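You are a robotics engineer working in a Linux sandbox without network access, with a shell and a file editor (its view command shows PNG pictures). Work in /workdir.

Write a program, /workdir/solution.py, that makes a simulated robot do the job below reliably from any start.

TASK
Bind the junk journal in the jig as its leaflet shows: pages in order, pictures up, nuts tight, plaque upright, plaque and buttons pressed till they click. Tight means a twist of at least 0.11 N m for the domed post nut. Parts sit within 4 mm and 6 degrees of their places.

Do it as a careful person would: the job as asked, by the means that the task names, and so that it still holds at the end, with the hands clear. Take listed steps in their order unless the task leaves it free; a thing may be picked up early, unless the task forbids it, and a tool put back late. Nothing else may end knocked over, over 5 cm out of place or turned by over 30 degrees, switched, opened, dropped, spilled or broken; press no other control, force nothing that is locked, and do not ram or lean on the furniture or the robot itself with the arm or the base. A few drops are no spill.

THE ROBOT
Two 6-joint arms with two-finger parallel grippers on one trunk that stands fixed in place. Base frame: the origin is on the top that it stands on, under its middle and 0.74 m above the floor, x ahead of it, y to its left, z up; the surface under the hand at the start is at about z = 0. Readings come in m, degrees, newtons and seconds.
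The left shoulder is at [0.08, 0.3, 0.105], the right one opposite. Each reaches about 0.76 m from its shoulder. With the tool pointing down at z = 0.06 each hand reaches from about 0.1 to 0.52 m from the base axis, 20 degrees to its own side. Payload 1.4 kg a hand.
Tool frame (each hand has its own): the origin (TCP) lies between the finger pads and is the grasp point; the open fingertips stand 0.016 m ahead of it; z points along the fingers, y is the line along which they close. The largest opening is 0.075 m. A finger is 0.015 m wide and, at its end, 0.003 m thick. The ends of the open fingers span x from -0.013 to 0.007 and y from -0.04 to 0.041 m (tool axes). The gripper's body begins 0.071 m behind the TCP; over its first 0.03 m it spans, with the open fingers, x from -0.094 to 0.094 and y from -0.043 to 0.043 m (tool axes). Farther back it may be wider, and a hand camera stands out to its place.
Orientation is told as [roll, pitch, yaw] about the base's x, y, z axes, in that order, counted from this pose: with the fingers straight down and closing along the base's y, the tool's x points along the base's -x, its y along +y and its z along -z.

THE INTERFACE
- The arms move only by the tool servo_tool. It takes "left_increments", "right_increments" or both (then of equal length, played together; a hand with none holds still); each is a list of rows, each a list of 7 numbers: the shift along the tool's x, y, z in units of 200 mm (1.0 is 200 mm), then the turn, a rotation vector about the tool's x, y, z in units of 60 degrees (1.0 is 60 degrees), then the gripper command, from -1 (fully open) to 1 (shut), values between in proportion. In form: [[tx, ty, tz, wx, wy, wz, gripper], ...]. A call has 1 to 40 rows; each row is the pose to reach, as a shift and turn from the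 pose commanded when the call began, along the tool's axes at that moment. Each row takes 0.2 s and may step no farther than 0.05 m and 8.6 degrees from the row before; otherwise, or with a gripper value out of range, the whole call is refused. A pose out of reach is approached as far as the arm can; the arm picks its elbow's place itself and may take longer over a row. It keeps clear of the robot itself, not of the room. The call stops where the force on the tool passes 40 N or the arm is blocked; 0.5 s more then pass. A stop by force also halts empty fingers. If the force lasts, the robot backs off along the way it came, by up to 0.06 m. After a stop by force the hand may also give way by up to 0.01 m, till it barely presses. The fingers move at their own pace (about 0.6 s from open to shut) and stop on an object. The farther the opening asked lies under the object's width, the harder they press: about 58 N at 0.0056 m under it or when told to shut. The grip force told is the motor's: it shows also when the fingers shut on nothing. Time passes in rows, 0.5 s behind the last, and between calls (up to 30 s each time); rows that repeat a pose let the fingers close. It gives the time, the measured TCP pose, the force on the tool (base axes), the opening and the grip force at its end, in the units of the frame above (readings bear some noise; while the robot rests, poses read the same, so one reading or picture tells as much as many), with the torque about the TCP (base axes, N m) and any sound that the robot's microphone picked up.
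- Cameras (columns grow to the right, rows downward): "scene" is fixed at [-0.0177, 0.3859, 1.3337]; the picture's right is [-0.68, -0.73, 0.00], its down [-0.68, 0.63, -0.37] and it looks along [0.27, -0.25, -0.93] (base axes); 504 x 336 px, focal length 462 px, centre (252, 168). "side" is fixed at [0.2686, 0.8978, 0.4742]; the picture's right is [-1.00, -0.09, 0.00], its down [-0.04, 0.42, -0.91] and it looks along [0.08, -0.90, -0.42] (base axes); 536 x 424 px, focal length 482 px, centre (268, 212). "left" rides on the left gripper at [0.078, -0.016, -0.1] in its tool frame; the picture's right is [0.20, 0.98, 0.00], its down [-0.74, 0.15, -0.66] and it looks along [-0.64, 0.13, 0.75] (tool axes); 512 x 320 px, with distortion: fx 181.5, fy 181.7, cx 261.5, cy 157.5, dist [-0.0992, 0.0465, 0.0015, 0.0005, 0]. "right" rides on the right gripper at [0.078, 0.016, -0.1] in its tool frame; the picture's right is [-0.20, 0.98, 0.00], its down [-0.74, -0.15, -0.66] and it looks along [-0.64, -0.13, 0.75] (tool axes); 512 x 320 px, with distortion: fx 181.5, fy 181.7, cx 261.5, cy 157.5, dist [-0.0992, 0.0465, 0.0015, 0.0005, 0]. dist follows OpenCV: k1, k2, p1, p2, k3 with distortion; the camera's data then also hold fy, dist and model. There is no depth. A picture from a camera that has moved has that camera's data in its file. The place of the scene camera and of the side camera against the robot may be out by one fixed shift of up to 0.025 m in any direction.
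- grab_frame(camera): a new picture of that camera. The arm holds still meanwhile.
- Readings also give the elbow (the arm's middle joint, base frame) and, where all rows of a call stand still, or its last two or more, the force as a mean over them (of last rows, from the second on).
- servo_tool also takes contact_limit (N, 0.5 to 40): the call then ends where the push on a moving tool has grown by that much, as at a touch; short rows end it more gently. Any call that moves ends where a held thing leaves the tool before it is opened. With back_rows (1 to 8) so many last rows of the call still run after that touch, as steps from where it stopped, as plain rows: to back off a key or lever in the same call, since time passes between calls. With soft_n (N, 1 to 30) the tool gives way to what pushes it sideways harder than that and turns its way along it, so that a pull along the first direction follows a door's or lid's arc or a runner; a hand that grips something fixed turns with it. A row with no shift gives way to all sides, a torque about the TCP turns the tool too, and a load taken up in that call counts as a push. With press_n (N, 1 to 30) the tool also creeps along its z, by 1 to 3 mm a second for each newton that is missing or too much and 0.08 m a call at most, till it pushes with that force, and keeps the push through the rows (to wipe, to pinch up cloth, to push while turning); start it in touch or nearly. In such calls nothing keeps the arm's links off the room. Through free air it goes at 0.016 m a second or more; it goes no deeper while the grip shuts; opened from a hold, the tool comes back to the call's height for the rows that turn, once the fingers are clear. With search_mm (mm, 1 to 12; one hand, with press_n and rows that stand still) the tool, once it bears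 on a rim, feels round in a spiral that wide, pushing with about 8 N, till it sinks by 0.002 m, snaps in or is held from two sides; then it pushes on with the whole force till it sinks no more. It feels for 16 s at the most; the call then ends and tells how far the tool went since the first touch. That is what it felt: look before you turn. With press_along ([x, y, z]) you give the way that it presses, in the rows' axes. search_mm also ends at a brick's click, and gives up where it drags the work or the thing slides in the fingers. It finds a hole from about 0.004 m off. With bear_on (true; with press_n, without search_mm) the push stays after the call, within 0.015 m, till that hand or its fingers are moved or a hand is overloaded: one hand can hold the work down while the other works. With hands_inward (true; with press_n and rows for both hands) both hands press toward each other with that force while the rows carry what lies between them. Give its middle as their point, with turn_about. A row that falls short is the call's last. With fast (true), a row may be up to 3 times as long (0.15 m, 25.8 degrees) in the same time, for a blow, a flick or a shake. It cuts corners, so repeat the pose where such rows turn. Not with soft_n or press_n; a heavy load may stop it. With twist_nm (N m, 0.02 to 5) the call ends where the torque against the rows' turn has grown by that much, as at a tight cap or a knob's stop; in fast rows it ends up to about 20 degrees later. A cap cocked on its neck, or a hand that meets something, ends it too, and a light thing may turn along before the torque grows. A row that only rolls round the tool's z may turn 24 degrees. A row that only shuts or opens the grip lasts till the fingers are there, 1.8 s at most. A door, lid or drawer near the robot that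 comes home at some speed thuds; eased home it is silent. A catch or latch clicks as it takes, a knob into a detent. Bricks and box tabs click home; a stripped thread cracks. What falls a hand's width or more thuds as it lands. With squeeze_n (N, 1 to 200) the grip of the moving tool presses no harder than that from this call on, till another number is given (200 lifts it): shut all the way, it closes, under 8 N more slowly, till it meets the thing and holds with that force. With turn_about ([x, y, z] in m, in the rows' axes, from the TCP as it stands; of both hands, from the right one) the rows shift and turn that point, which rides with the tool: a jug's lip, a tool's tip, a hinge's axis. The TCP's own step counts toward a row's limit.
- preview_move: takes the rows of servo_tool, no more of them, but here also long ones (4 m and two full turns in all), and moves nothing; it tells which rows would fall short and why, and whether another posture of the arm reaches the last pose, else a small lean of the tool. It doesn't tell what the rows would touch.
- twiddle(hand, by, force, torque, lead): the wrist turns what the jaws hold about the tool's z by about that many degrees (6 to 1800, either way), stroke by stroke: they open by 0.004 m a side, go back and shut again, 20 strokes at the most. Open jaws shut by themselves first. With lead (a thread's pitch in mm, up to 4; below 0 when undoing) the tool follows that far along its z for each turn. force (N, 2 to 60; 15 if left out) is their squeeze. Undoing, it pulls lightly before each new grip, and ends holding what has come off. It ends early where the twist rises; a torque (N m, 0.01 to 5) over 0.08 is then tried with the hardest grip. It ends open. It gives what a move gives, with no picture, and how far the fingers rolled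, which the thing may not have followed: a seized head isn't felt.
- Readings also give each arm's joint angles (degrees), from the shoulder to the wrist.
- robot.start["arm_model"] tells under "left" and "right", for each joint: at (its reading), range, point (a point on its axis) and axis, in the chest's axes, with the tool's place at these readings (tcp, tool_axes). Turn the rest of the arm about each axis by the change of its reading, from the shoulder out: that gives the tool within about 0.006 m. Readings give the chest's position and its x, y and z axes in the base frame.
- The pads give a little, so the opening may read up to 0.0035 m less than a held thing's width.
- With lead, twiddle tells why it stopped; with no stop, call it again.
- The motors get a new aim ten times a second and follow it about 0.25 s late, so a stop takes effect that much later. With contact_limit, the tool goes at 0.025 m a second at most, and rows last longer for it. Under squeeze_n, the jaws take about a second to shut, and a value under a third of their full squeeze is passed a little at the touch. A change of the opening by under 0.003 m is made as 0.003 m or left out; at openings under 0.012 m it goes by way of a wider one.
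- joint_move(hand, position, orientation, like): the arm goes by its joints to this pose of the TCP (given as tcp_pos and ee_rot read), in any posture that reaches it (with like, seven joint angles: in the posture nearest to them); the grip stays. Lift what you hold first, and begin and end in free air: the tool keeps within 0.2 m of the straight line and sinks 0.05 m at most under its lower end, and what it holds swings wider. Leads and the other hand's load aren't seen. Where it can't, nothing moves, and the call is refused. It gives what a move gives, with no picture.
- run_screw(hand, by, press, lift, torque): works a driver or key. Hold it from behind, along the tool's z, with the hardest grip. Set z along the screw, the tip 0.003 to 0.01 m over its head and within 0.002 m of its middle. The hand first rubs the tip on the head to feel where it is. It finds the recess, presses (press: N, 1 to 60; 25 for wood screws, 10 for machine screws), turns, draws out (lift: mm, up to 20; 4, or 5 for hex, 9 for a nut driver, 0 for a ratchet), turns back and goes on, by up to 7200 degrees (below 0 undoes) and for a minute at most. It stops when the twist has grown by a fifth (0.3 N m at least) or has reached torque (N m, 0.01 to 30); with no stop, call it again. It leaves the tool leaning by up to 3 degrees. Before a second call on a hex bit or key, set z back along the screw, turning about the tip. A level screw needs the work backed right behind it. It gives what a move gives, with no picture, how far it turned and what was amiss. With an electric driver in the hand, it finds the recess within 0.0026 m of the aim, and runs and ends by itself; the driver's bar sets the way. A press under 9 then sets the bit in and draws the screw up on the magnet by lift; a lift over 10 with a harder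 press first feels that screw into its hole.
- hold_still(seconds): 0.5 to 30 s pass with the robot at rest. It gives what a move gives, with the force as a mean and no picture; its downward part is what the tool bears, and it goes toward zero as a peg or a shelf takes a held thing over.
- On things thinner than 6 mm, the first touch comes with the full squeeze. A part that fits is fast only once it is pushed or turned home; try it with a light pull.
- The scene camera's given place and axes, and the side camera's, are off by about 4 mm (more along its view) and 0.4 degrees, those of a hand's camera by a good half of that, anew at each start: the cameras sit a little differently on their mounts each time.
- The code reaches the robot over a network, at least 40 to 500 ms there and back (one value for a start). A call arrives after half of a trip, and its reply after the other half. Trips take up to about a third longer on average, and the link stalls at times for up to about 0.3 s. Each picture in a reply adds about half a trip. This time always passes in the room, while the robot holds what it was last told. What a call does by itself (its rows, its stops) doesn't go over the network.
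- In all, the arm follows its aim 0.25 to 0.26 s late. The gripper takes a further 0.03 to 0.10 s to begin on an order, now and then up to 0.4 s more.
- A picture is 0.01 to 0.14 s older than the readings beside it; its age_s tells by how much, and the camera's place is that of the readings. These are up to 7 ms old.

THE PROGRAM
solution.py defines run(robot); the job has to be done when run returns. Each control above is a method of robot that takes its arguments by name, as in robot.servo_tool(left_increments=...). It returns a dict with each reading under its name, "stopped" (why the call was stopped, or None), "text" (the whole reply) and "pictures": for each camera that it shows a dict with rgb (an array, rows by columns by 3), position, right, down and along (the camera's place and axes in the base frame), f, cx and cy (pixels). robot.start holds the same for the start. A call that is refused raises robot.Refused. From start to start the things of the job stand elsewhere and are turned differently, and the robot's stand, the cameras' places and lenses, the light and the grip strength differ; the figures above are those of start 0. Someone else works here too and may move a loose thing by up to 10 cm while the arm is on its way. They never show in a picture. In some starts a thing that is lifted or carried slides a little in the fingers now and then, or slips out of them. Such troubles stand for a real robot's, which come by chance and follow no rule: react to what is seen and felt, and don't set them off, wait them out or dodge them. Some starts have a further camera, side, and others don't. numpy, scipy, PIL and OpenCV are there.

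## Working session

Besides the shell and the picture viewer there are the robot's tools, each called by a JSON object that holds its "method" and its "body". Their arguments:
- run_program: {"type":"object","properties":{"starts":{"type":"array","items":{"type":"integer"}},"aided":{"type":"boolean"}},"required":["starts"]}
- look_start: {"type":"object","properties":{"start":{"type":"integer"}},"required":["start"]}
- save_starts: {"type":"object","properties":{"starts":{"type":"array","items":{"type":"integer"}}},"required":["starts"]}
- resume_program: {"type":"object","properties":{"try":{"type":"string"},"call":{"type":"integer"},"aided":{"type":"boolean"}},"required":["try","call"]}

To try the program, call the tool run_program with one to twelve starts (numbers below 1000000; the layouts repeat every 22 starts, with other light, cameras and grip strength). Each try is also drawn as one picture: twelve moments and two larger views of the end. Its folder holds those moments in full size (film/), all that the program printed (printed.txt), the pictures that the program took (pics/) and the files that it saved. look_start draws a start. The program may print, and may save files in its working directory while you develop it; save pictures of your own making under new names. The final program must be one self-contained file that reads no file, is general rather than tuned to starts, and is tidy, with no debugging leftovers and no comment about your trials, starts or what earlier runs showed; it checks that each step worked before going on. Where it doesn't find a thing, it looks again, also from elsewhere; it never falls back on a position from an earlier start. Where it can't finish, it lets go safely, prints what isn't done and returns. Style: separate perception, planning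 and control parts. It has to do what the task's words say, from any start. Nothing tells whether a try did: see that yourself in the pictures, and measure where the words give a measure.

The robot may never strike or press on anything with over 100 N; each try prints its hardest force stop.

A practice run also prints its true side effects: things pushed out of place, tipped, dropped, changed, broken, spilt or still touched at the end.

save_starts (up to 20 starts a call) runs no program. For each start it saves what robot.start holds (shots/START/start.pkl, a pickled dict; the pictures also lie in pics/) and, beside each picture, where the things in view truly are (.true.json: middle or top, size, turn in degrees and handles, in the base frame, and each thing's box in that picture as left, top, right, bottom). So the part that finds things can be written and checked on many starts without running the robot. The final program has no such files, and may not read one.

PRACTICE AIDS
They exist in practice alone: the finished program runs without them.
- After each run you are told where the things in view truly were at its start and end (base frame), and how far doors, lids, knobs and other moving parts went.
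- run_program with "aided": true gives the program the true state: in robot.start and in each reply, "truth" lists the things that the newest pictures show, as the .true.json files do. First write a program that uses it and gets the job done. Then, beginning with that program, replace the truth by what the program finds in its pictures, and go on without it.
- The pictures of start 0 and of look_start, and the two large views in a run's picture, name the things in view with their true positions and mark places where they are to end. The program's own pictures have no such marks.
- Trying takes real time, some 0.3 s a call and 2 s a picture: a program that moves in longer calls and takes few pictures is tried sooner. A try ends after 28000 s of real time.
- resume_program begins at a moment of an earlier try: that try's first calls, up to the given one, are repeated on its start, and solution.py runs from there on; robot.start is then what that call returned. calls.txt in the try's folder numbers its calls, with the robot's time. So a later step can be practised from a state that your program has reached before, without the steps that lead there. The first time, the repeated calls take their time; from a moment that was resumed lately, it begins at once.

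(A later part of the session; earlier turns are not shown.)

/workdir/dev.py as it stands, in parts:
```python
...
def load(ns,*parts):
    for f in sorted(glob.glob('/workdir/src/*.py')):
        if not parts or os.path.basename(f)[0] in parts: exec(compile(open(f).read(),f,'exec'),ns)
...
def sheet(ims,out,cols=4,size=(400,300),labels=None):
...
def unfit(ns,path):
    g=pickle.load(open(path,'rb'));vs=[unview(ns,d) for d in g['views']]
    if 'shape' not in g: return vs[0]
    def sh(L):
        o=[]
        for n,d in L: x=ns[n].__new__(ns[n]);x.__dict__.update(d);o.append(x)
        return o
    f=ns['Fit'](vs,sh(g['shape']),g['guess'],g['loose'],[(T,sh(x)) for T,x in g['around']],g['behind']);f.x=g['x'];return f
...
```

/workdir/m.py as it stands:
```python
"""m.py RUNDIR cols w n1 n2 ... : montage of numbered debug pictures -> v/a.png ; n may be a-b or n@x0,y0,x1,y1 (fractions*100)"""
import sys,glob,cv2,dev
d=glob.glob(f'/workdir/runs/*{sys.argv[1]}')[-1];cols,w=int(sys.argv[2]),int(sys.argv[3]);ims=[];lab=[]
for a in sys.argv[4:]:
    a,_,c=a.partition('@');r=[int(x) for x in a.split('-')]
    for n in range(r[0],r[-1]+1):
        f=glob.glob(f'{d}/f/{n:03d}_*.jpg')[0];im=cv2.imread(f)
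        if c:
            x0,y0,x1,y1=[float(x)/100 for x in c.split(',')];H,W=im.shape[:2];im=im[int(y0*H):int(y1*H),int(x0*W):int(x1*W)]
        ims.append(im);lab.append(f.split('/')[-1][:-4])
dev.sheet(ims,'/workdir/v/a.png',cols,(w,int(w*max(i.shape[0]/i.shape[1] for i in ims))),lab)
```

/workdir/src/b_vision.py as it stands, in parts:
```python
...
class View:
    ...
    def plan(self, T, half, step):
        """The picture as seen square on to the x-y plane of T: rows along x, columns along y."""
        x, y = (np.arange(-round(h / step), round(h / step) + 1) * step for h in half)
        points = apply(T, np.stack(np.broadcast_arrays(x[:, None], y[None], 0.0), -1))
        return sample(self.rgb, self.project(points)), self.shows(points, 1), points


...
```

{"method": "run_program", "body": {"starts": [0,1,7]}}

```text
start 0: the program ran to its end; ended at 609 s after 208 calls; force stops 0; side effects: none; picture: runs/011_start0/film.png
truly, at the start (base frame, m): blue card page middle [0.396, -0.116, 0.098], turned -90.0 degrees; ledger page middle [0.243, -0.117, 0.074], turned -90.0 degrees; red card page middle [0.472, -0.116, 0.11], turned -90.0 degrees; green card page middle [0.345, -0.116, 0.09], turned -90.0 degrees; ledger page middle [0.268, -0.117, 0.078], turned -90.0 degrees; pink card page middle [0.447, -0.116, 0.106], turned -90.0 degrees; ledger page middle [0.294, -0.117, 0.082], turned -90.0 degrees; yellow card page middle [0.37, -0.116, 0.094], turned -90.0 degrees; purple card page middle [0.421, -0.116, 0.102], turned -90.0 degrees; ledger page middle [0.319, -0.117, 0.086], turned -90.0 degrees; front cover middle [0.496, -0.115, 0.117], turned -90.0 degrees; spine strip middle [0.41, 0.375, 0.018], turned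 -90.0 degrees; brass washer middle [0.45, 0.295, 0.018], turned 90.0 degrees; brass washer middle [0.405, 0.295, 0.018], turned 90.0 degrees; domed post nut middle [0.438, 0.44, 0.009], turned 126.0 degrees; snap button middle [0.284, 0.063, 0.004], turned -160.0 degrees
truly, at the end (base frame, m): blue card page middle [0.133, 0.602, 0.048], turned -13.0 degrees; ledger page middle [0.177, 0.023, 0.001], turned -127.0 degrees; red card page middle [0.405, 0.019, 0.024], turned 152.0 degrees; green card page middle [0.121, -0.075, 0.001], turned -123.0 degrees; ledger page middle [0.231, -0.028, 0.005], turned 3.0 degrees; pink card page middle [0.332, 0.002, 0.012], turned 171.0 degrees; ledger page middle [0.237, 0.002, 0.005], turned -7.0 degrees; yellow card page middle [0.08, 0.62, 0.001], turned -10.0 degrees; purple card page middle [0.332, -0.001, 0.011], turned 172.0 degrees; ledger page middle [0.318, -0.017, 0.001], turned 11.0 degrees; front cover middle [0.387, -0.012, 0.02], turned 109.0 degrees; spine strip middle [0.41, 0.375, 0.018], turned -90.0 degrees; brass washer middle [0.45, 0.295, 0.018], turned 90.0 degrees; brass washer middle [0.405, 0.295, 0.018], turned 90.0 degrees; domed post nut middle [0.438, 0.44, 0.009], turned 126.0 degrees; domed post nut middle [0.259, 0.388, 0.017], turned -172.0 degrees
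calls 208 t 609.1 cpu 38

start 1: the program ran to its end; ended at 572 s after 198 calls; force stops 0; side effects: none; picture: runs/011_start1/film.png
truly, at the start (base frame, m): blue card page middle [0.373, -0.212, 0.098], turned -83.0 degrees; ledger page middle [0.222, -0.234, 0.074], turned -83.0 degrees; red card page middle [0.449, -0.203, 0.11], turned -83.0 degrees; green card page middle [0.323, -0.219, 0.09], turned -83.0 degrees; ledger page middle [0.247, -0.229, 0.078], turned -83.0 degrees; pink card page middle [0.424, -0.206, 0.106], turned -83.0 degrees; ledger page middle [0.267, -0.226, 0.082], turned -83.0 degrees; yellow card page middle [0.348, -0.215, 0.094], turned -83.0 degrees; purple card page middle [0.399, -0.209, 0.102], turned -83.0 degrees; ledger page middle [0.298, -0.224, 0.086], turned -83.0 degrees; front cover middle [0.466, -0.198, 0.117], turned -82.0 degrees; spine strip middle [0.31, 0.275, 0.018], turned -90.0 degrees; brass washer middle [0.35, 0.195, 0.018], turned 90.0 degrees; brass washer middle [0.305, 0.195, 0.018], turned 90.0 degrees; domed post nut middle [0.389, 0.128, 0.009], turned 15.0 degrees; snap button middle [0.091, 0.093, 0.004], turned -178.0 degrees
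truly, at the end (base frame, m): blue card page middle [0.086, 0.597, 0.009], turned -20.0 degrees; ledger page middle [0.06, 0.552, 0.001], turned 83.0 degrees; red card page middle [0.371, -0.163, 0.001], turned 23.0 degrees; green card page middle [0.09, 0.597, 0.008], turned -21.0 degrees; ledger page middle [0.255, -0.259, 0.001], turned 13.0 degrees; pink card page middle [0.362, -0.166, 0.001], turned 26.0 degrees; ledger page middle [0.356, -0.383, 0.082], turned -58.0 degrees; yellow card page middle [0.076, 0.596, 0.008], turned -14.0 degrees; purple card page middle [0.104, 0.593, 0.012], turned -24.0 degrees; ledger page middle [0.295, -0.23, 0.001], turned 23.0 degrees; front cover middle [0.373, -0.196, 0.005], turned 130.0 degrees; spine strip middle [0.31, 0.275, 0.018], turned -90.0 degrees; brass washer middle [0.305, 0.195, 0.018], turned 90.0 degrees; domed post nut middle [0.389, 0.128, 0.009], turned 15.0 degrees; snap button middle [0.091, 0.093, 0.004], turned -178.0 degrees; domed post nut middle [0.238, 0.125, 0.009], turned -147.0 degrees
ain
    (hold,way),(wanted,tilt)=plan_sheet(place.rig.models,b,s.slot);s.pick(hold,way)
                                                                   ~~~~~~^^^^^^^^^^
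  File "/workdir/src/g_task.py", line 109, in pick
    arm.glide(sheet @ way_out[1] @ hold.T, 0.012)
    ~~~~~~~~~^^^^^^^^^^^^^^^^^^^^^^^^^^^^^^^^^^^^
  File "/workdir/src/f_control.py", line 96, in glide
    raise Trouble(f"the {self.hand} arm can't go straight there")
<run_path>.Trouble: the left arm can't go straight there

calls 198 t 571.7 cpu 21

start 7: the program ran to its end; ended at 37 s after 15 calls; force stops 0; side effects: none; picture: runs/011_start7/film.png
truly, at the start (base frame, m): blue card page middle [0.343, -0.487, 0.098], turned -80.0 degrees; ledger page middle [0.192, -0.514, 0.074], turned -80.0 degrees; red card page middle [0.419, -0.474, 0.11], turned -80.0 degrees; green card page middle [0.293, -0.496, 0.09], turned -80.0 degrees; ledger page middle [0.218, -0.509, 0.078], turned -80.0 degrees; pink card page middle [0.393, -0.478, 0.106], turned -80.0 degrees; ledger page middle [0.243, -0.505, 0.082], turned -80.0 degrees; yellow card page middle [0.318, -0.492, 0.094], turned -80.0 degrees; purple card page middle [0.368, -0.483, 0.102], turned -80.0 degrees; ledger page middle [0.268, -0.5, 0.086], turned -80.0 degrees; front cover middle [0.443, -0.47, 0.117], turned -80.0 degrees; spine strip middle [0.397, -0.051, 0.018], turned -96.0 degrees; brass washer middle [0.429, -0.135, 0.018], turned 84.0 degrees; brass washer middle [0.384, -0.13, 0.018], turned 84.0 degrees; domed post nut middle [0.464, -0.345, 0.009], turned -11.0 degrees; snap button middle [0.177, -0.286, 0.004], turned -16.0 degrees
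truly, at the end (base frame, m): blue card page middle [0.343, -0.487, 0.098], turned -80.0 degrees; ledger page middle [0.192, -0.514, 0.074], turned -80.0 degrees; red card page middle [0.419, -0.474, 0.11], turned -80.0 degrees; green card page middle [0.293, -0.496, 0.09], turned -80.0 degrees; ledger page middle [0.218, -0.509, 0.078], turned -80.0 degrees; pink card page middle [0.393, -0.478, 0.106], turned -80.0 degrees; ledger page middle [0.243, -0.505, 0.082], turned -80.0 degrees; yellow card page middle [0.318, -0.492, 0.094], turned -80.0 degrees; purple card page middle [0.368, -0.483, 0.102], turned -80.0 degrees; ledger page middle [0.268, -0.5, 0.086], turned -80.0 degrees; front cover middle [0.443, -0.47, 0.117], turned -80.0 degrees; spine strip middle [0.397, -0.051, 0.018], turned -96.0 degrees; brass washer middle [0.429, -0.135, 0.018], turned 84.0 degrees; brass washer middle [0.384, -0.13, 0.018], turned 84.0 degrees; domed post nut middle [0.464, -0.345, 0.009], turned -11.0 degrees; snap button middle [0.177, -0.286, 0.004], turned -16.0 degrees
^^^^^^^^^^^^^^^
  File "/workdir/src/f_control.py", line 85, in follow
    stopped = self.send([self.aim(q) for q in postures[n:n + MOST_ROWS]])
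  File "/workdir/src/f_control.py", line 76, in send
    reply = self.rig.call("servo_tool", **{self.hand + "_increments": rows}, **options)
  File "/workdir/src/f_control.py", line 123, in call
    raise Trouble(f"{name} was refused: {refusal}") from refusal
<run_path>.Trouble: servo_tool was refused: row 22 steps farther than a row can; nothing moved

calls 14 t 36.2 cpu 4
```

```bash
cd /workdir; for s in 0 1; do grep -v -e move -e learnt -e ' cal ' runs/011_start$s/log.txt | cut -c1-100 | grep -v -e pinch -e ' out' | head -34; done; python m.py 011_start0 4 384 $(ls runs/011_start0/f | grep -e slot -e out | cut -c1-3 | sed 's/^0*//')
```

```text
[0 0s c1] scene jig [0.3078 0.1394 0.0002] 0.542 rack [ 0.3472 -0.1168  0.0027] -0.072 0.613
[36 90s c7] #15 rack match 0.61/603 d [2.2 0.3 0.3] [ 0.  -0.   0.6]
[39 98s c7] #16 rack match 0.53/544 d [ 0.5 -0.   0.2] [ 0.3  0.  -0.4]
[39 98s c7] #17 slot match 0.42/78 d [0.  0.1 0.2] [-0. -0.  0.] 0
[50 121s c8] #20 face1_ledger match 0.52/169 d [-1.4  1.5 -0.8] [-0.1  0.2  0.5]
[53 134s c8] #21 face-1_ledger match 0.47/143 d [-1.6  2.2 -1.8] [ 0.7 -0.3  0.5]
[62 170s c9] #22 rack match 0.59/545 d [-0.9  2.1  0.4] [0.4 0.1 0.4]
[62 170s c9] #23 slot match 0.60/90 d [-0.   0.1 -0.2] [ 0.  -0.1  0. ] 4
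[73 192s c10] #26 face1_green match 0.61/167 d [-1.  -1.6 -2.3] [1.9 0.3 0.4]
[76 203s c11] #27 face-1_green match 0.51/136 d [-0.7  1.2 -1.1] [ 0.7 -0.2  0.6]
[85 241s c11] #28 rack match 0.63/560 d [ 1.5 -0.9 -0.9] [ 0.1 -0.1 -0.6]
[85 241s c11] #29 slot match 0.57/97 d [ 0.  0. -0.] [-0.  -0.1 -0. ] 5
[97 270s c13] #32 face1_yellow match 0.67/163 d [ 0.8 -1.4  1.9] [0.1 0.1 0.1]
[97 270s c18] no free way for the right arm
[105 305s c20] #33 rack match 0.59/467 d [-0.  -0.4 -1. ] [ 0.  -0.1 -0.1]
[105 305s c20] #34 slot match 0.55/91 d [0.  0.1 0.1] [-0.  -0.2 -0. ] 6
[116 327s c21] #37 face1_blue match 0.52/148 d [-0.5 -1.4 -2.6] [ 1.5 -0.9 -1.3]
[116 327s c21] the right hand finds no place to look from
[125 358s c22] #38 rack match 0.03/365 d [-0.2  1.7 -0.1] [ 0. -0. -0.]
[125 358s c22] #39 slot match 0.01/92 d [-0.   0.  16.7] [ -0.  -13.6  -0. ] 7
[136 386s c27] #42 face1_purple match 0.12/163 d [ 1.9 -3.8  3.8] [-0.6  0.4  0.7]
[140 412s c31] #43 face-1_purple match 0.15/147 d [ 1.2  3.  -2.3] [ 0.3 -0.1  0.5]
[148 440s c31] #44 rack match 0.03/314 d [-0.7 -0.4 -0.1] [ 0.  0. -0.]
[148 440s c31] #45 slot match 0.07/95 d [ 0.  -0.   5.5] [-0.  -4.5 -0. ] 8
[157 456s c31] the right hand finds no place to look from
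[159 462s c32] #48 face-1_pink match 0.13/145 d [ 0.8  0.1 -1.1] [ 0.  -0.1  0.7]
[167 487s c32] #49 rack match 0.03/230 d [-0.3 -0.2  1.4] [-0.2 -0.1 -0. ]
[167 487s c32] #50 slot match 0.07/90 d [0.  0.  2.7] [ 0.  -2.2 -0. ] 9
[178 512s c35] #53 face1_red match 0.11/157 d [-0.5 -1.2  2. ] [-0.5  0.3  0. ]
[181 526s c36] #54 face-1_red match 0.20/135 d [ 1.3 -3.4  0.9] [-0.4  0.1  1.3]
[189 552s c36] #55 rack match 0.04/131 d [ 1.   0.4 -1.2] [0.2 0.  0.1]
[189 552s c36] #56 slot match 0.10/77 d [-0.   0.  -3.4] [-0.   2.7 -0. ] 10
[200 574s c37] #59 face1_cover match 0.06/164 d [-3.6  4.2  6.9] [-0.6  0.9 -2.9]
[203 590s c38] #60 face-1_cover match 0.16/131 d [-0.  -2.9  0.6] [ 0.2 -0.   1. ]
[0 0s c2] scene jig [0.2313 0.0497 0.0017] 0.411 rack [ 0.3572 -0.2078  0.0021] 6.196 0.290
[36 93s c8] #15 rack match 0.41/705 d [-2.2  1.1  2.1] [-0.1 -0.2  1.2]
[40 105s c8] #16 rack match 0.49/485 d [-4.6  0.3  1.2] [-0.3  0.3 -0.3]
[40 105s c8] #17 slot match 0.41/72 d [0.  0.  0.2] [-0.  -0.2 -0. ] 0
[51 128s c9] #20 face1_ledger match 0.58/162 d [-0.6 -3.5  1.2] [ 0.2  0.3 -0.3]
[53 136s c9] #21 face-1_ledger match 0.40/154 d [ 0.8 -3.1  0.7] [ 0.2 -0.3 -0.8]
[61 166s c10] #22 rack match 0.50/641 d [1.  0.7 0.5] [-0.2  0.  -0. ]
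[61 166s c10] #23 slot match 0.58/94 d [-0.  -0.2 -0.1] [0. 0. 0.] 4
[73 194s c11] #26 face1_green match 0.67/161 d [ 1.2 -1.1  1. ] [-0.1  0.6 -0.1]
[75 202s c11] #27 face-1_green match 0.42/142 d [ 2.  -1.1  0.9] [ 0.2  0.3 -0.3]
[83 232s c12] #28 rack match 0.51/556 d [0.3 1.  0.4] [-0.3 -0.1 -0.5]
[83 232s c12] #29 slot match 0.58/95 d [0.  0.2 0. ] [-0.  -0.1  0. ] 5
[94 252s c12] #32 face1_yellow match 0.65/125 d [ 1.7 -0.6 -0. ] [ 0.   0.2 -0.2]
[96 260s c13] #33 face-1_yellow match 0.47/159 d [ 0.8 -1.7 -0.6] [-0.2  0.1 -0.2]
[104 290s c13] #34 rack match 0.47/464 d [ 0.2 -0.1  0.3] [-0.2 -0.1  0. ]
[104 290s c13] #35 slot match 0.56/91 d [0.  0.3 0.1] [ 0.  -0.2  0. ] 6
[115 314s c14] #38 face1_blue match 0.57/149 d [-0.6  3.3 -5.3] [-0.6 -0.6  0.1]
[118 327s c14] #39 face-1_blue match 0.55/134 d [-1.5 -0.9  1.3] [-0.2 -0.2  0.5]
[127 361s c15] #40 rack match 0.48/415 d [ 1.  -0.  -0.7] [-0.  -0.3  0. ]
[127 361s c15] #41 slot match 0.60/92 d [-0.  -0.2  0.3] [-0.   0.2 -0. ] 7
[138 384s c16] #44 face1_purple match 0.65/133 d [ 0.5  2.  -1.1] [ 0.3  0.2 -0.3]
[141 397s c16] #45 face-1_purple match 0.41/128 d [1.6 0.2 0. ] [ 0.1  0.5 -0.3]
[149 426s c16] #46 rack match 0.01/337 d [-0.6 -0.2  0.1] [-0.  0. -0.]
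[149 426s c16] #47 slot match 0.05/95 d [0.  0.  5.6] [-0.  -4.6  0. ] 8
[160 457s c18] #50 face1_pink match 0.08/119 d [ 1.1 -1.  -0.8] [ 0.1 -0.2  0.5]
[163 468s c18] #51 face-1_pink match 0.11/105 d [-3.6 -0.4  0.8] [-0.2 -0.  -1.8]
[171 497s c18] #52 rack match 0.04/233 d [-0.9 -0.8  2.9] [-0.3 -0.1 -0.1]
[171 497s c18] #53 slot match 0.07/104 d [ 0.  -0.   6.2] [-0.  -5.1  0. ] 9
[182 522s c20] #56 face1_red match 0.07/149 d [ 0.5 -0.1  0.2] [ 0.  -0.1  0.3]
[185 534s c21] #57 face-1_red match 0.19/162 d [ 1.4 -4.3 -3. ] [ 0.4 -1.   1.6]
[193 564s c21] #58 rack match 0.01/121 d [-0.1  0.1 -0.1] [ 0.  0. -0.]
[193 564s c21] #59 slot match 0.08/92 d [-0.  -0.  -7.8] [ 0.   6.2 -0. ] 10
[198 572s c21] Traceback (most recent call last):
  File "/workdir/dev.py", line 91, in harness
```

View /workdir/v/a.png

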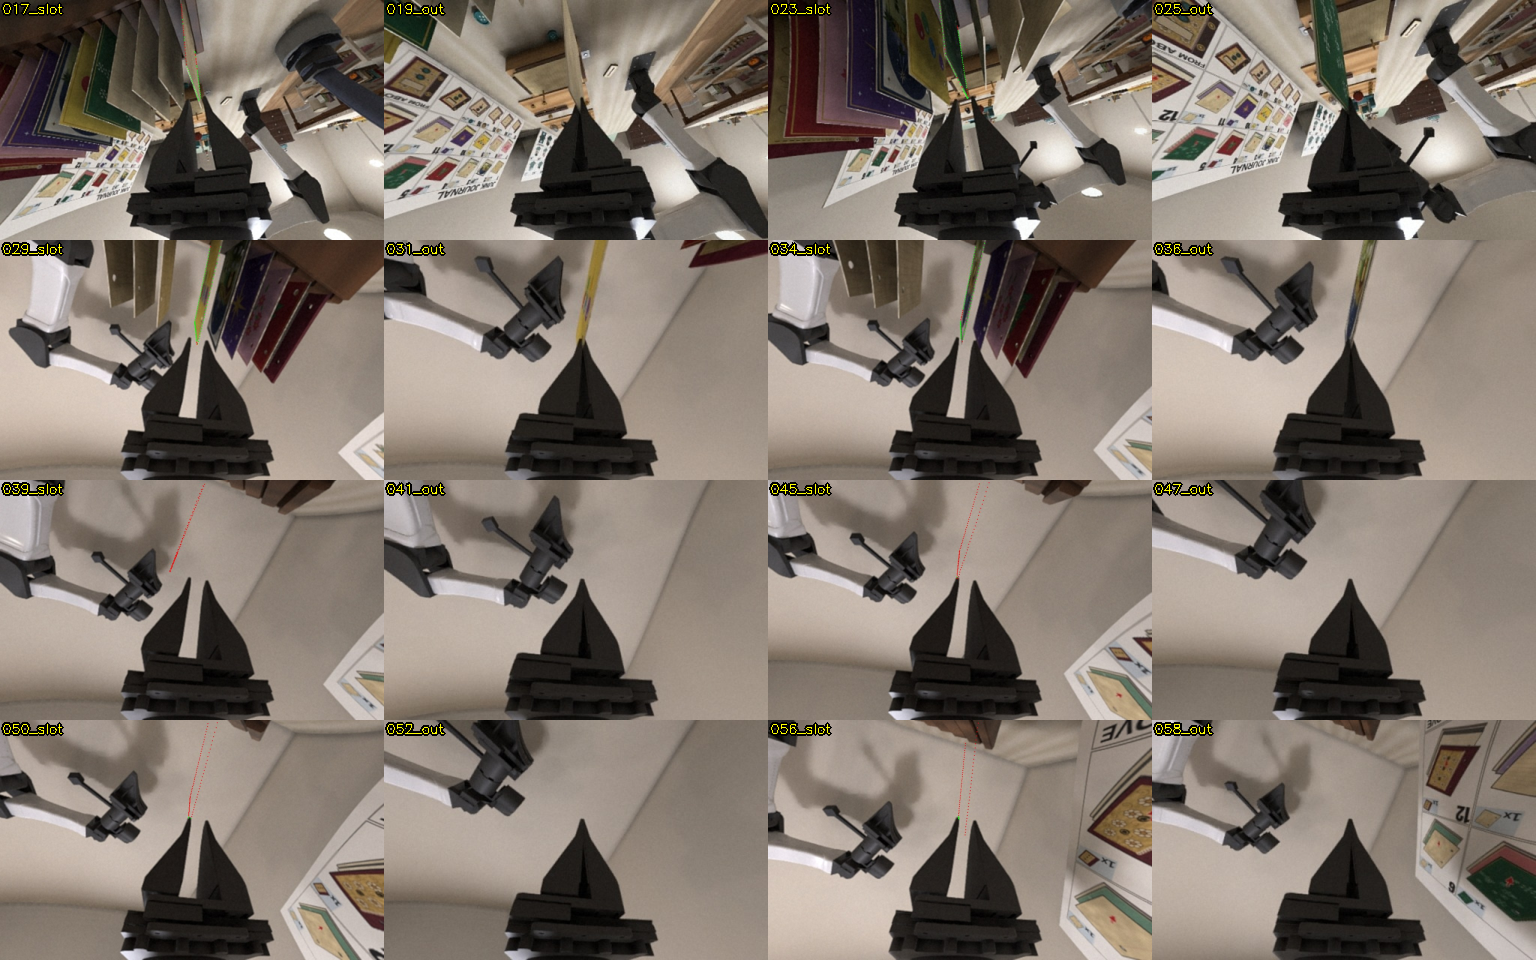

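```bash
cd /workdir; awk '$1>=113 && $1<=124' runs/011_start0/replies.txt | cut -c1-260; grep move runs/011_start0/log.txt | awk -F'[[ ]' '$2>=112 && $2<=125' | cut -c1-150; echo;  awk '$1>=138 && $1<=148' runs/011_start1/replies.txt | cut -c1-260; grep move runs/011_start1/log.txt | awk -F'[[ ]' '$2>=137 && $2<=149' | cut -c1-150; sed -n 117,119p runs/011_start0/calls.txt | cut -c1-300; ls runs/011_start0; grep move runs/011_start7/log.txt | cut -c1-100
```

```text
113 servo_tool left {'left_increments': 16} t 319.6 stop None p [0.3577, 0.0728, 0.3141] F [4.1, -1.5, 0.6] M [0.01, 0.03, 0.01] o 0.0004 55.9 []
114 servo_tool right {'right_increments': 2} t 320.7 stop None p [0.3234, -0.2991, 0.2328] F [-1.3, 1.0, -1.3] M [0.01, -0.04, -0.03] o 0.0 41.7 []
115 servo_tool right {'right_increments': 29} t 327.4 stop None p [0.326, 0.0285, 0.3665] F [-0.3, -1.2, -0.7] M [0.02, -0.01, -0.03] o 0.0 40.7 []
117 servo_tool right {'right_increments': 40} t 336.6 stop None p [0.3327, -0.2964, 0.2753] F [0.6, 1.0, 2.0] M [-0.07, -0.02, 0.0] o 0.0 41.2 []
118 servo_tool right {'right_increments': 3} t 337.9 stop None p [0.3223, -0.3003, 0.233] F [0.0, 0.0, 2.3] M [-0.05, 0.01, 0.02] o 0.0 41.1 []
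119 servo_tool left {'left_increments': 19} t 342.4 stop None p [0.3245, 0.2982, 0.2385] F [0.2, 0.6, 1.1] M [-0.09, -0.05, 0.04] o 0.0004 55.9 []
120 servo_tool left {'left_increments': 16} t 346.3 stop None p [0.1267, 0.5504, 0.2305] F [0.4, -0.7, 0.3] M [-0.02, 0.0, -0.02] o 0.0004 56.1 []
121 servo_tool left {'left_increments': 2} t 347.6 stop None p [0.1268, 0.5507, 0.23] F [0.8, -0.8, -1.1] M [-0.04, -0.02, 0.05] o 0.0304 0.2 []
122 servo_tool left {'left_increments': 14} t 351.3 stop None p [0.3219, 0.3027, 0.2287] F [0.3, 2.3, -0.3] M [-0.04, 0.06, -0.04] o 0.0304 0.1 []
123 servo_tool left {'left_increments': 2} t 352.7 stop None p [0.3219, 0.3026, 0.2287] F [-0.3, 0.7, -1.4] M [-0.02, -0.06, -0.02] o 0.0144 0.1 []
124 servo_tool left {'left_increments': 23} t 358.1 stop None p [0.4285, -0.0274, 0.1685] F [-0.5, -0.1, 1.5] M [0.03, 0.05, 0.08] o 0.0144 0.0 []
[113 320s c21] move l 16 q [ 12.  -8. 134. -58.  33.  85.] err [-0.27 -0.34  0.51  0.09  0.51 -0.3 ] hd [-1. -1.  1. -1.  1.  1.] mm [ 1.   2.  -1.1] 
[115 327s c21] move r 29 q [ 71.  -9. 109.  -2. 161.  95.] err [ 0.25  0.13 -0.24  0.48  0.21  0.02] hd [-1.   1.   1.   1.  -0.3  1. ] mm [-1.1  0.9 
[118 338s c21] move r 43 q [ -0. -20. 100.  65.  89.  -0.] err [0.36 0.04 0.02 0.01 0.59 0.47] hd [-1.  1.  1.  1. -1.  1.] mm [-0.   0.3 -0.3] [-0.11
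[119 342s c21] move l 19 q [  0. -21. 100.  64.  90.   1.] err [-0.25  0.57  0.35  0.73  0.09 -0.52] hd [ 1.  1.  1.  1.  1. -1.] mm [-2.1  1.8 -5.9] 
[120 346s c21] move l 16 q [-75. -20. 100.  65.  91.  -0.] err [-0.42  0.27 -0.45 -0.42 -0.78  0.03] hd [-1.  1.  1.  1.  1. -1.] mm [1.1 2.9 2.2] [ 0
[122 351s c21] move l 14 q [ -1. -20. 101.  65.  90.  -1.] err [ 0.72 -0.02 -0.78  0.32  0.39  0.73] hd [ 1.  1.  1.  1.  1. -1.] mm [ 0.4 -2.7  4.1] 
[124 358s c22] move l 23 q [ 24.  20. 103. -10.  23. -16.] err [ 0.17  0.67  0.34 -0.11  0.86 -0.09] hd [ 1.  1.  1. -1. -1. -1.] mm [ 1.3 -0.7 -8.1] 

139 servo_tool right {'right_increments': 40} t 393.5 stop None p [0.4482, -0.11, 0.3239] F [-1.9, 1.2, -0.6] M [0.09, -0.06, 0.03] o 0.0 45.8 []
140 servo_tool right {'right_increments': 15} t 397.3 stop None p [0.2902, 0.0463, 0.2281] F [-0.1, -0.5, 0.0] M [0.05, 0.04, 0.07] o 0.0 45.7 []
142 servo_tool right {'right_increments': 28} t 404.3 stop None p [0.3238, -0.2999, 0.2326] F [0.7, 1.1, 2.1] M [0.04, 0.02, -0.03] o 0.0 46.3 []
143 servo_tool left {'left_increments': 17} t 408.5 stop None p [0.3234, 0.2972, 0.2424] F [-1.3, -0.7, -2.8] M [-0.03, -0.02, -0.08] o 0.0003 58.2 []
144 servo_tool left {'left_increments': 20} t 413.3 stop None p [0.126, 0.555, 0.2406] F [0.6, -0.9, 1.1] M [-0.01, 0.05, 0.06] o 0.0003 57.8 []
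145 servo_tool left {'left_increments': 2} t 414.7 stop None p [0.1256, 0.555, 0.2405] F [1.5, 1.0, 1.0] M [-0.02, 0.03, 0.0] o 0.0305 0.1 []
146 servo_tool left {'left_increments': 14} t 418.2 stop None p [0.3233, 0.2989, 0.2329] F [-0.4, 0.3, -0.7] M [0.01, -0.01, -0.01] o 0.0305 0.1 []
147 servo_tool left {'left_increments': 2} t 419.8 stop None p [0.3234, 0.2988, 0.233] F [0.0, 1.4, -1.2] M [0.01, -0.01, 0.0] o 0.0143 0.0 []
148 servo_tool left {'left_increments': 27} t 426.0 stop None p [0.414, -0.1259, 0.1559] F [0.7, -0.1, 1.7] M [0.06, -0.02, -0.03] o 0.0143 0.0 []
[137 384s c15] move r 14 q [ 69. -42. 129.  30. 131.  60.] err [ 0.2  -0.08  0.09 -0.38  0.61 -0.02] hd [ 1. -1.  1. -1.  1.  1.] mm [ 0.6 -0.1  1.3] 
[140 397s c16] move r 55 q [ 32.  22.  85.  75.  24. 106.] err [ 0.12 -0.15  0.03 -0.56  0.19  0.41] hd [ 1.  1.  1.  1.  1. -1.] mm [0.1 0.8 0.2] [-0
[142 404s c16] move r 28 q [  0. -20. 100.  65.  90.   0.] err [-0.02 -0.31  0.18  0.11 -0.02 -0.1 ] hd [-1. -1.  1. -1.  1. -1.] mm [-1.5 -0.1  0.1] 
[143 408s c16] move l 17 q [  1. -21.  99.  65.  90.   0.] err [-0.53  0.89  0.9   0.36  0.05 -0.28] hd [-1.  1. -1.  1.  1.  1.] mm [-1.1  2.8 -9.6] 
[144 413s c16] move l 20 q [-75. -20.  99.  65.  90.  -0.] err [ 0.33  0.28  1.21 -0.18 -0.19  0.2 ] hd [-1.  1. -1.  1.  1.  1.] mm [ 2.  -1.7 -7.8] 
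[146 418s c16] move l 14 q [  0. -19. 100.  65.  90.   1.] err [-0.03 -0.5   0.49 -0.3   0.19 -0.51] hd [ 1.  1. -1.  1.  1.  1.] mm [-1.   1.1 -0.2] 
[148 426s c16] move l 27 q [ 38.  28. 111. -51.  44.   5.] err [ 0.    0.71 -0.87  0.33  0.52 -0.  ] hd [ 1.  1.  1. -1.  1.  1.] mm [ 4.  -1.8 -1.5] 
117 336.6 s servo_tool
118 337.9 s servo_tool
119 342.4 s servo_tool
calls.txt
f
film
film.png
log.txt
pics
printed.txt
replies.txt
solution.py
[2 6s c2] move l 11 q [ -0. -20. 100.  65.  90.  -0.] err [ 0.03 -0.15  0.07 -0.2  -0.04  0.2 ] hd [
[4 12s c2] move r 27 q [ -0. -20. 100.  65.  90.   0.] err [ 0.24 -0.25  0.21 -0.1  -0.09 -0.03] hd 
[5 17s c2] move l 21 q [ 58.  36.  65.  44.  73. 103.] err [-0.05  0.75 -0.58  0.3  -0.43 -0.01] hd 
[7 22s c3] move l 15 q [ 63.  16. 104.   9.  87.  91.] err [-0.02  0.02  0.21  0.02  0.06  0.12] hd 
[9 26s c3] move l 15 q [51. 50. 42. 65. 52. 92.] err [-0.02  0.85 -1.71  1.19 -0.08 -0.43] hd [-1.  
[11 29s c3] move l 9 q [45. 49. 62.  8. 42. 94.] err [-0.08 -0.62  0.23 -0.45 -0.02 -0.06] hd [-1. -
[13 36s c4] move l 31 q [ 48.  43.  68.   7.  41. -72.] err [ 0.05  0.2  -0.16  0.14  0.32 -0.07] hd
Refused: row 22 steps farther than a row can; nothing moved
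<run_path>.Trouble: servo_tool was refused: row 22 steps farther than a row can; nothing moved
```

```bash
cd /workdir; ls runs/011_start0/film runs/011_start1/film | tr '\n' ' '; python m.py 011_start0 4 384 32 35 37 38; cp v/a.png v/b.png;  python m.py 011_start1 4 384 42 43 44 45; python -c "
import cv2,numpy as np
cv2.imwrite('v/a.png',np.vstack([cv2.imread('v/b.png'),cv2.imread('v/a.png')]))"
```

```text
runs/011_start0/film: 00_0s.png 01_31s.png 02_66s.png 03_92s.png 04_121s.png 05_165s.png 06_202s.png 07_255s.png 08_327s.png 09_408s.png 10_512s.png 11_609s.png  runs/011_start1/film: 00_0s.png 01_31s.png 02_59s.png 03_89s.png 04_121s.png 05_157s.png 06_192s.png 07_238s.png 08_301s.png 09_380s.png 10_484s.png 11_572s.png 
```

View /workdir/v/a.png

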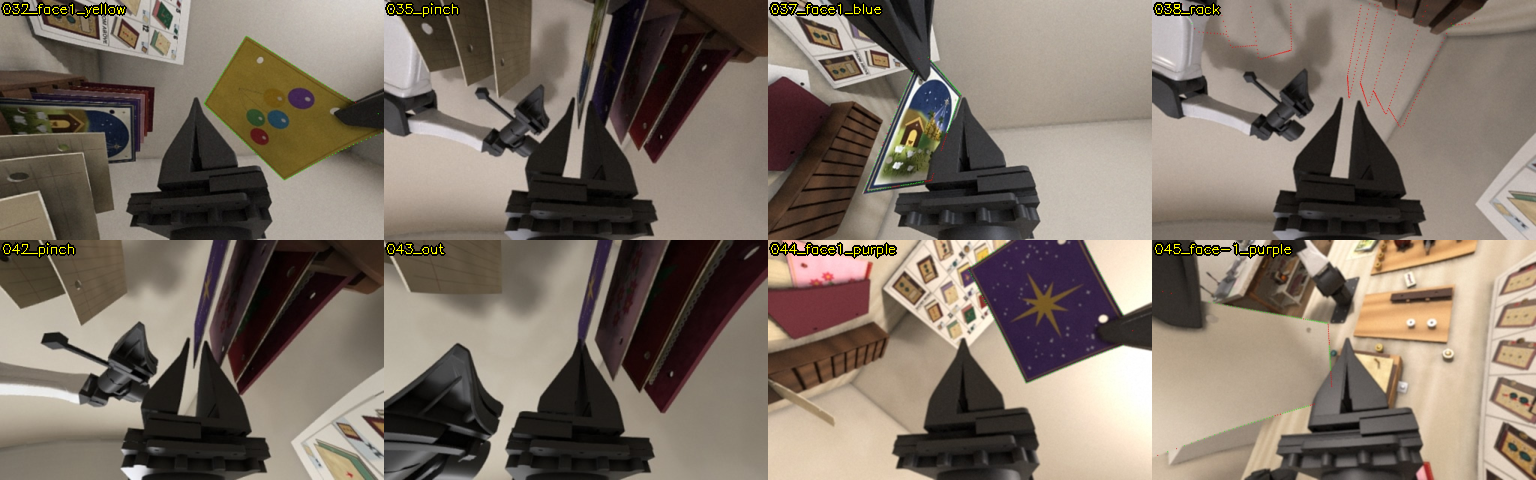

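```bash
cd /workdir; grep move runs/011_start1/log.txt | awk -F'[[ ]' '$2>=128 && $2<=137' | cut -c1-150;grep move runs/011_start0/log.txt | awk -F'[[ ]' '$2>=106 && $2<=115' | cut -c1-150; awk '$1>=128 && $1<=137' runs/011_start1/replies.txt | cut -c1-160;  awk '$1>=106 && $1<=115' runs/011_start0/replies.txt | cut -c1-160
```

```text
[128 363s c15] move l 2 q [ 41.  26. 113. -51.  48.   5.] err [ 0.02  0.07 -0.58  0.18  0.41 -0.23] hd [ 1.   1.  -1.   1.   1.   0.3] mm [ 2.6 -1.2  
[129 365s c15] move l 7 q [ 44.  30. 106. -48.  51.   5.] err [-0.04 -0.07  0.01  0.16  0.05 -0.22] hd [ 1.   1.  -1.   1.   1.   0.2] mm [0.5 0.4 0. 
[132 369s c15] move l 6 q [ 43.  29. 103. -42.  50.   3.] err [-0.11 -1.79 -0.57 -0.38 -0.02  1.27] hd [-1.  -1.  -1.   1.  -1.   0.2] mm [-0.5  0.4 2
[133 372s c15] move l 13 q [50. 51. 51.  1. 60.  0.] err [ 0.31 -3.02 -3.2  -8.8  -2.63  4.19] hd [ 1.   1.  -1.   1.   1.  -0.1] mm [-10.6  -9.5  92.
[135 379s c15] move l 27 q [ 46. -31. 108.  32.  60. -27.] err [-0.13  0.53  0.34  1.42  0.74 -0.54] hd [ 1. -1.  1.  1.  1. -1.] mm [  2.4   2.1 -10.
[137 384s c15] move r 14 q [ 69. -42. 129.  30. 131.  60.] err [ 0.2  -0.08  0.09 -0.38  0.61 -0.02] hd [ 1. -1.  1. -1.  1.  1.] mm [ 0.6 -0.1  1.3] 
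[106 307s c20] move l 2 q [ 27.  17. 111. -17.  27. -14.] err [-0.13  0.16 -0.73  0.39 -0.12 -0.46] hd [ 1.  1. -1. -1.  1.  1.] mm [ 2.6 -0.2  2.6] [
[107 309s c20] move l 7 q [ 31.  21. 108. -19.  30. -12.] err [ 0.01 -0.05 -0.18  0.24  0.14  0.28] hd [ 1.  1. -1. -1.  1.  1.] mm [ 0.3 -0.1  0.9] [
[110 312s c20] move l 6 q [ 31.  21. 104. -13.  30. -13.] err [-0.13 -1.94 -0.78 -0.37 -0.29  1.63] hd [-0.5 -1.  -1.   1.  -0.4  0.1] mm [-0.4  0.1 2
[111 315s c20] move l 11 q [ 29.  22.  73.  22.  31. -14.] err [ 0.31 -2.19 -1.06 -3.35 -1.59  1.8 ] hd [-1.  1. -1.  1. -1. -1.] mm [-7.8 -2.7 35.2] 
[113 320s c21] move l 16 q [ 12.  -8. 134. -58.  33.  85.] err [-0.27 -0.34  0.51  0.09  0.51 -0.3 ] hd [-1. -1.  1. -1.  1.  1.] mm [ 1.   2.  -1.1] 
[115 327s c21] move r 29 q [ 71.  -9. 109.  -2. 161.  95.] err [ 0.25  0.13 -0.24  0.48  0.21  0.02] hd [-1.   1.   1.   1.  -0.3  1. ] mm [-1.1  0.9 
128 servo_tool left {'left_increments': 2} t 362.7 stop None p [0.3916, -0.1393, 0.1597] F [-2.5, 2.4, 0.3] M [-0.04, -0.02, -0.03] o 0.0143 0.0 []
129 servo_tool left {'left_increments': 7} t 364.9 stop None p [0.3968, -0.1707, 0.1633] F [-2.3, 3.1, 0.1] M [-0.04, -0.06, -0.08] o 0.0143 0.0 []
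131 servo_tool left {'left_increments': 2} t 366.7 stop None p [0.3975, -0.1706, 0.1631] F [-2.1, 4.5, 0.4] M [0.14, -0.06, 0.04] o 0.0003 57.9 []
132 servo_tool left {'left_increments': 6} t 368.7 stop None p [0.4008, -0.1704, 0.1685] F [0.6, -2.1, -6.5] M [-0.06, -0.42, 0.04] o 0.0003 58.1 []
133 servo_tool left {'left_increments': 13} t 372.2 stop None p [0.4326, -0.2732, 0.1925] F [-9.2, 11.3, -11.2] M [0.4, -0.65, 0.08] o 0.0006 58.9 []
135 servo_tool left {'left_increments': 27} t 379.1 stop None p [0.2299, 0.0295, 0.3328] F [2.7, -0.9, 1.8] M [-0.06, 0.0, 0.0] o 0.0003 57.7 []
136 servo_tool right {'right_increments': 2} t 380.3 stop None p [0.3221, -0.2989, 0.232] F [0.2, 0.0, 0.6] M [0.0, -0.04, -0.04] o 0.0 46.3 []
137 servo_tool right {'right_increments': 14} t 383.9 stop None p [0.2332, -0.0721, 0.254] F [1.2, 0.2, 1.9] M [-0.08, 0.04, 0.06] o 0.0 45.7 []
106 servo_tool left {'left_increments': 2} t 306.6 stop None p [0.401, -0.0377, 0.1512] F [-4.4, 2.9, -0.8] M [0.03, 0.01, -0.08] o 0.0144 0.1 []
107 servo_tool left {'left_increments': 7} t 308.8 stop None p [0.4029, -0.0672, 0.1476] F [-2.5, 3.0, 0.7] M [0.0, 0.03, -0.05] o 0.0144 0.1 []
109 servo_tool left {'left_increments': 2} t 310.4 stop None p [0.4039, -0.0685, 0.1489] F [-2.2, 1.8, -0.4] M [0.06, -0.02, -0.03] o 0.0004 56.1 []
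110 servo_tool left {'left_increments': 6} t 312.3 stop None p [0.4064, -0.0674, 0.1542] F [-1.1, -1.9, -5.2] M [0.08, -0.36, -0.08] o 0.0004 56.4 []
111 servo_tool left {'left_increments': 11} t 315.1 stop None p [0.4278, -0.0643, 0.2728] F [1.5, -0.9, -1.5] M [0.15, 0.0, -0.01] o 0.0004 56.1 []
113 servo_tool left {'left_increments': 16} t 319.6 stop None p [0.3577, 0.0728, 0.3141] F [4.1, -1.5, 0.6] M [0.01, 0.03, 0.01] o 0.0004 55.9 []
114 servo_tool right {'right_increments': 2} t 320.7 stop None p [0.3234, -0.2991, 0.2328] F [-1.3, 1.0, -1.3] M [0.01, -0.04, -0.03] o 0.0 41.7 []
115 servo_tool right {'right_increments': 29} t 327.4 stop None p [0.326, 0.0285, 0.3665] F [-0.3, -1.2, -0.7] M [0.02, -0.01, -0.03] o 0.0 40.7 []
```

```bash
cd /workdir; cat > t12.py <<'EOF'
import dev,glob,sys;dev.load(globals())
ims=[];lab=[]
for r,ns in (('011_start0',(20,21,26,27,32,37)),('011_start1',(20,26,32,33,38,39,44,45))):
  for n in ns:
    f=dev.unfit(globals(),f'runs/{r}/f/{n:03d}.pkl');im,ok,_=f.views[0].plan(f.T,(.078,.058),.0004)
    ims.append(im[::-1,::-1,::-1].astype(np.uint8));lab.append(glob.glob(f'runs/{r}/f/{n:03d}_*')[0].split('/')[-1][4:-4])
dev.sheet(ims,'v/a.png',5,(291,391),lab)
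EOF
python t12.py
```

```text
(no output)
```

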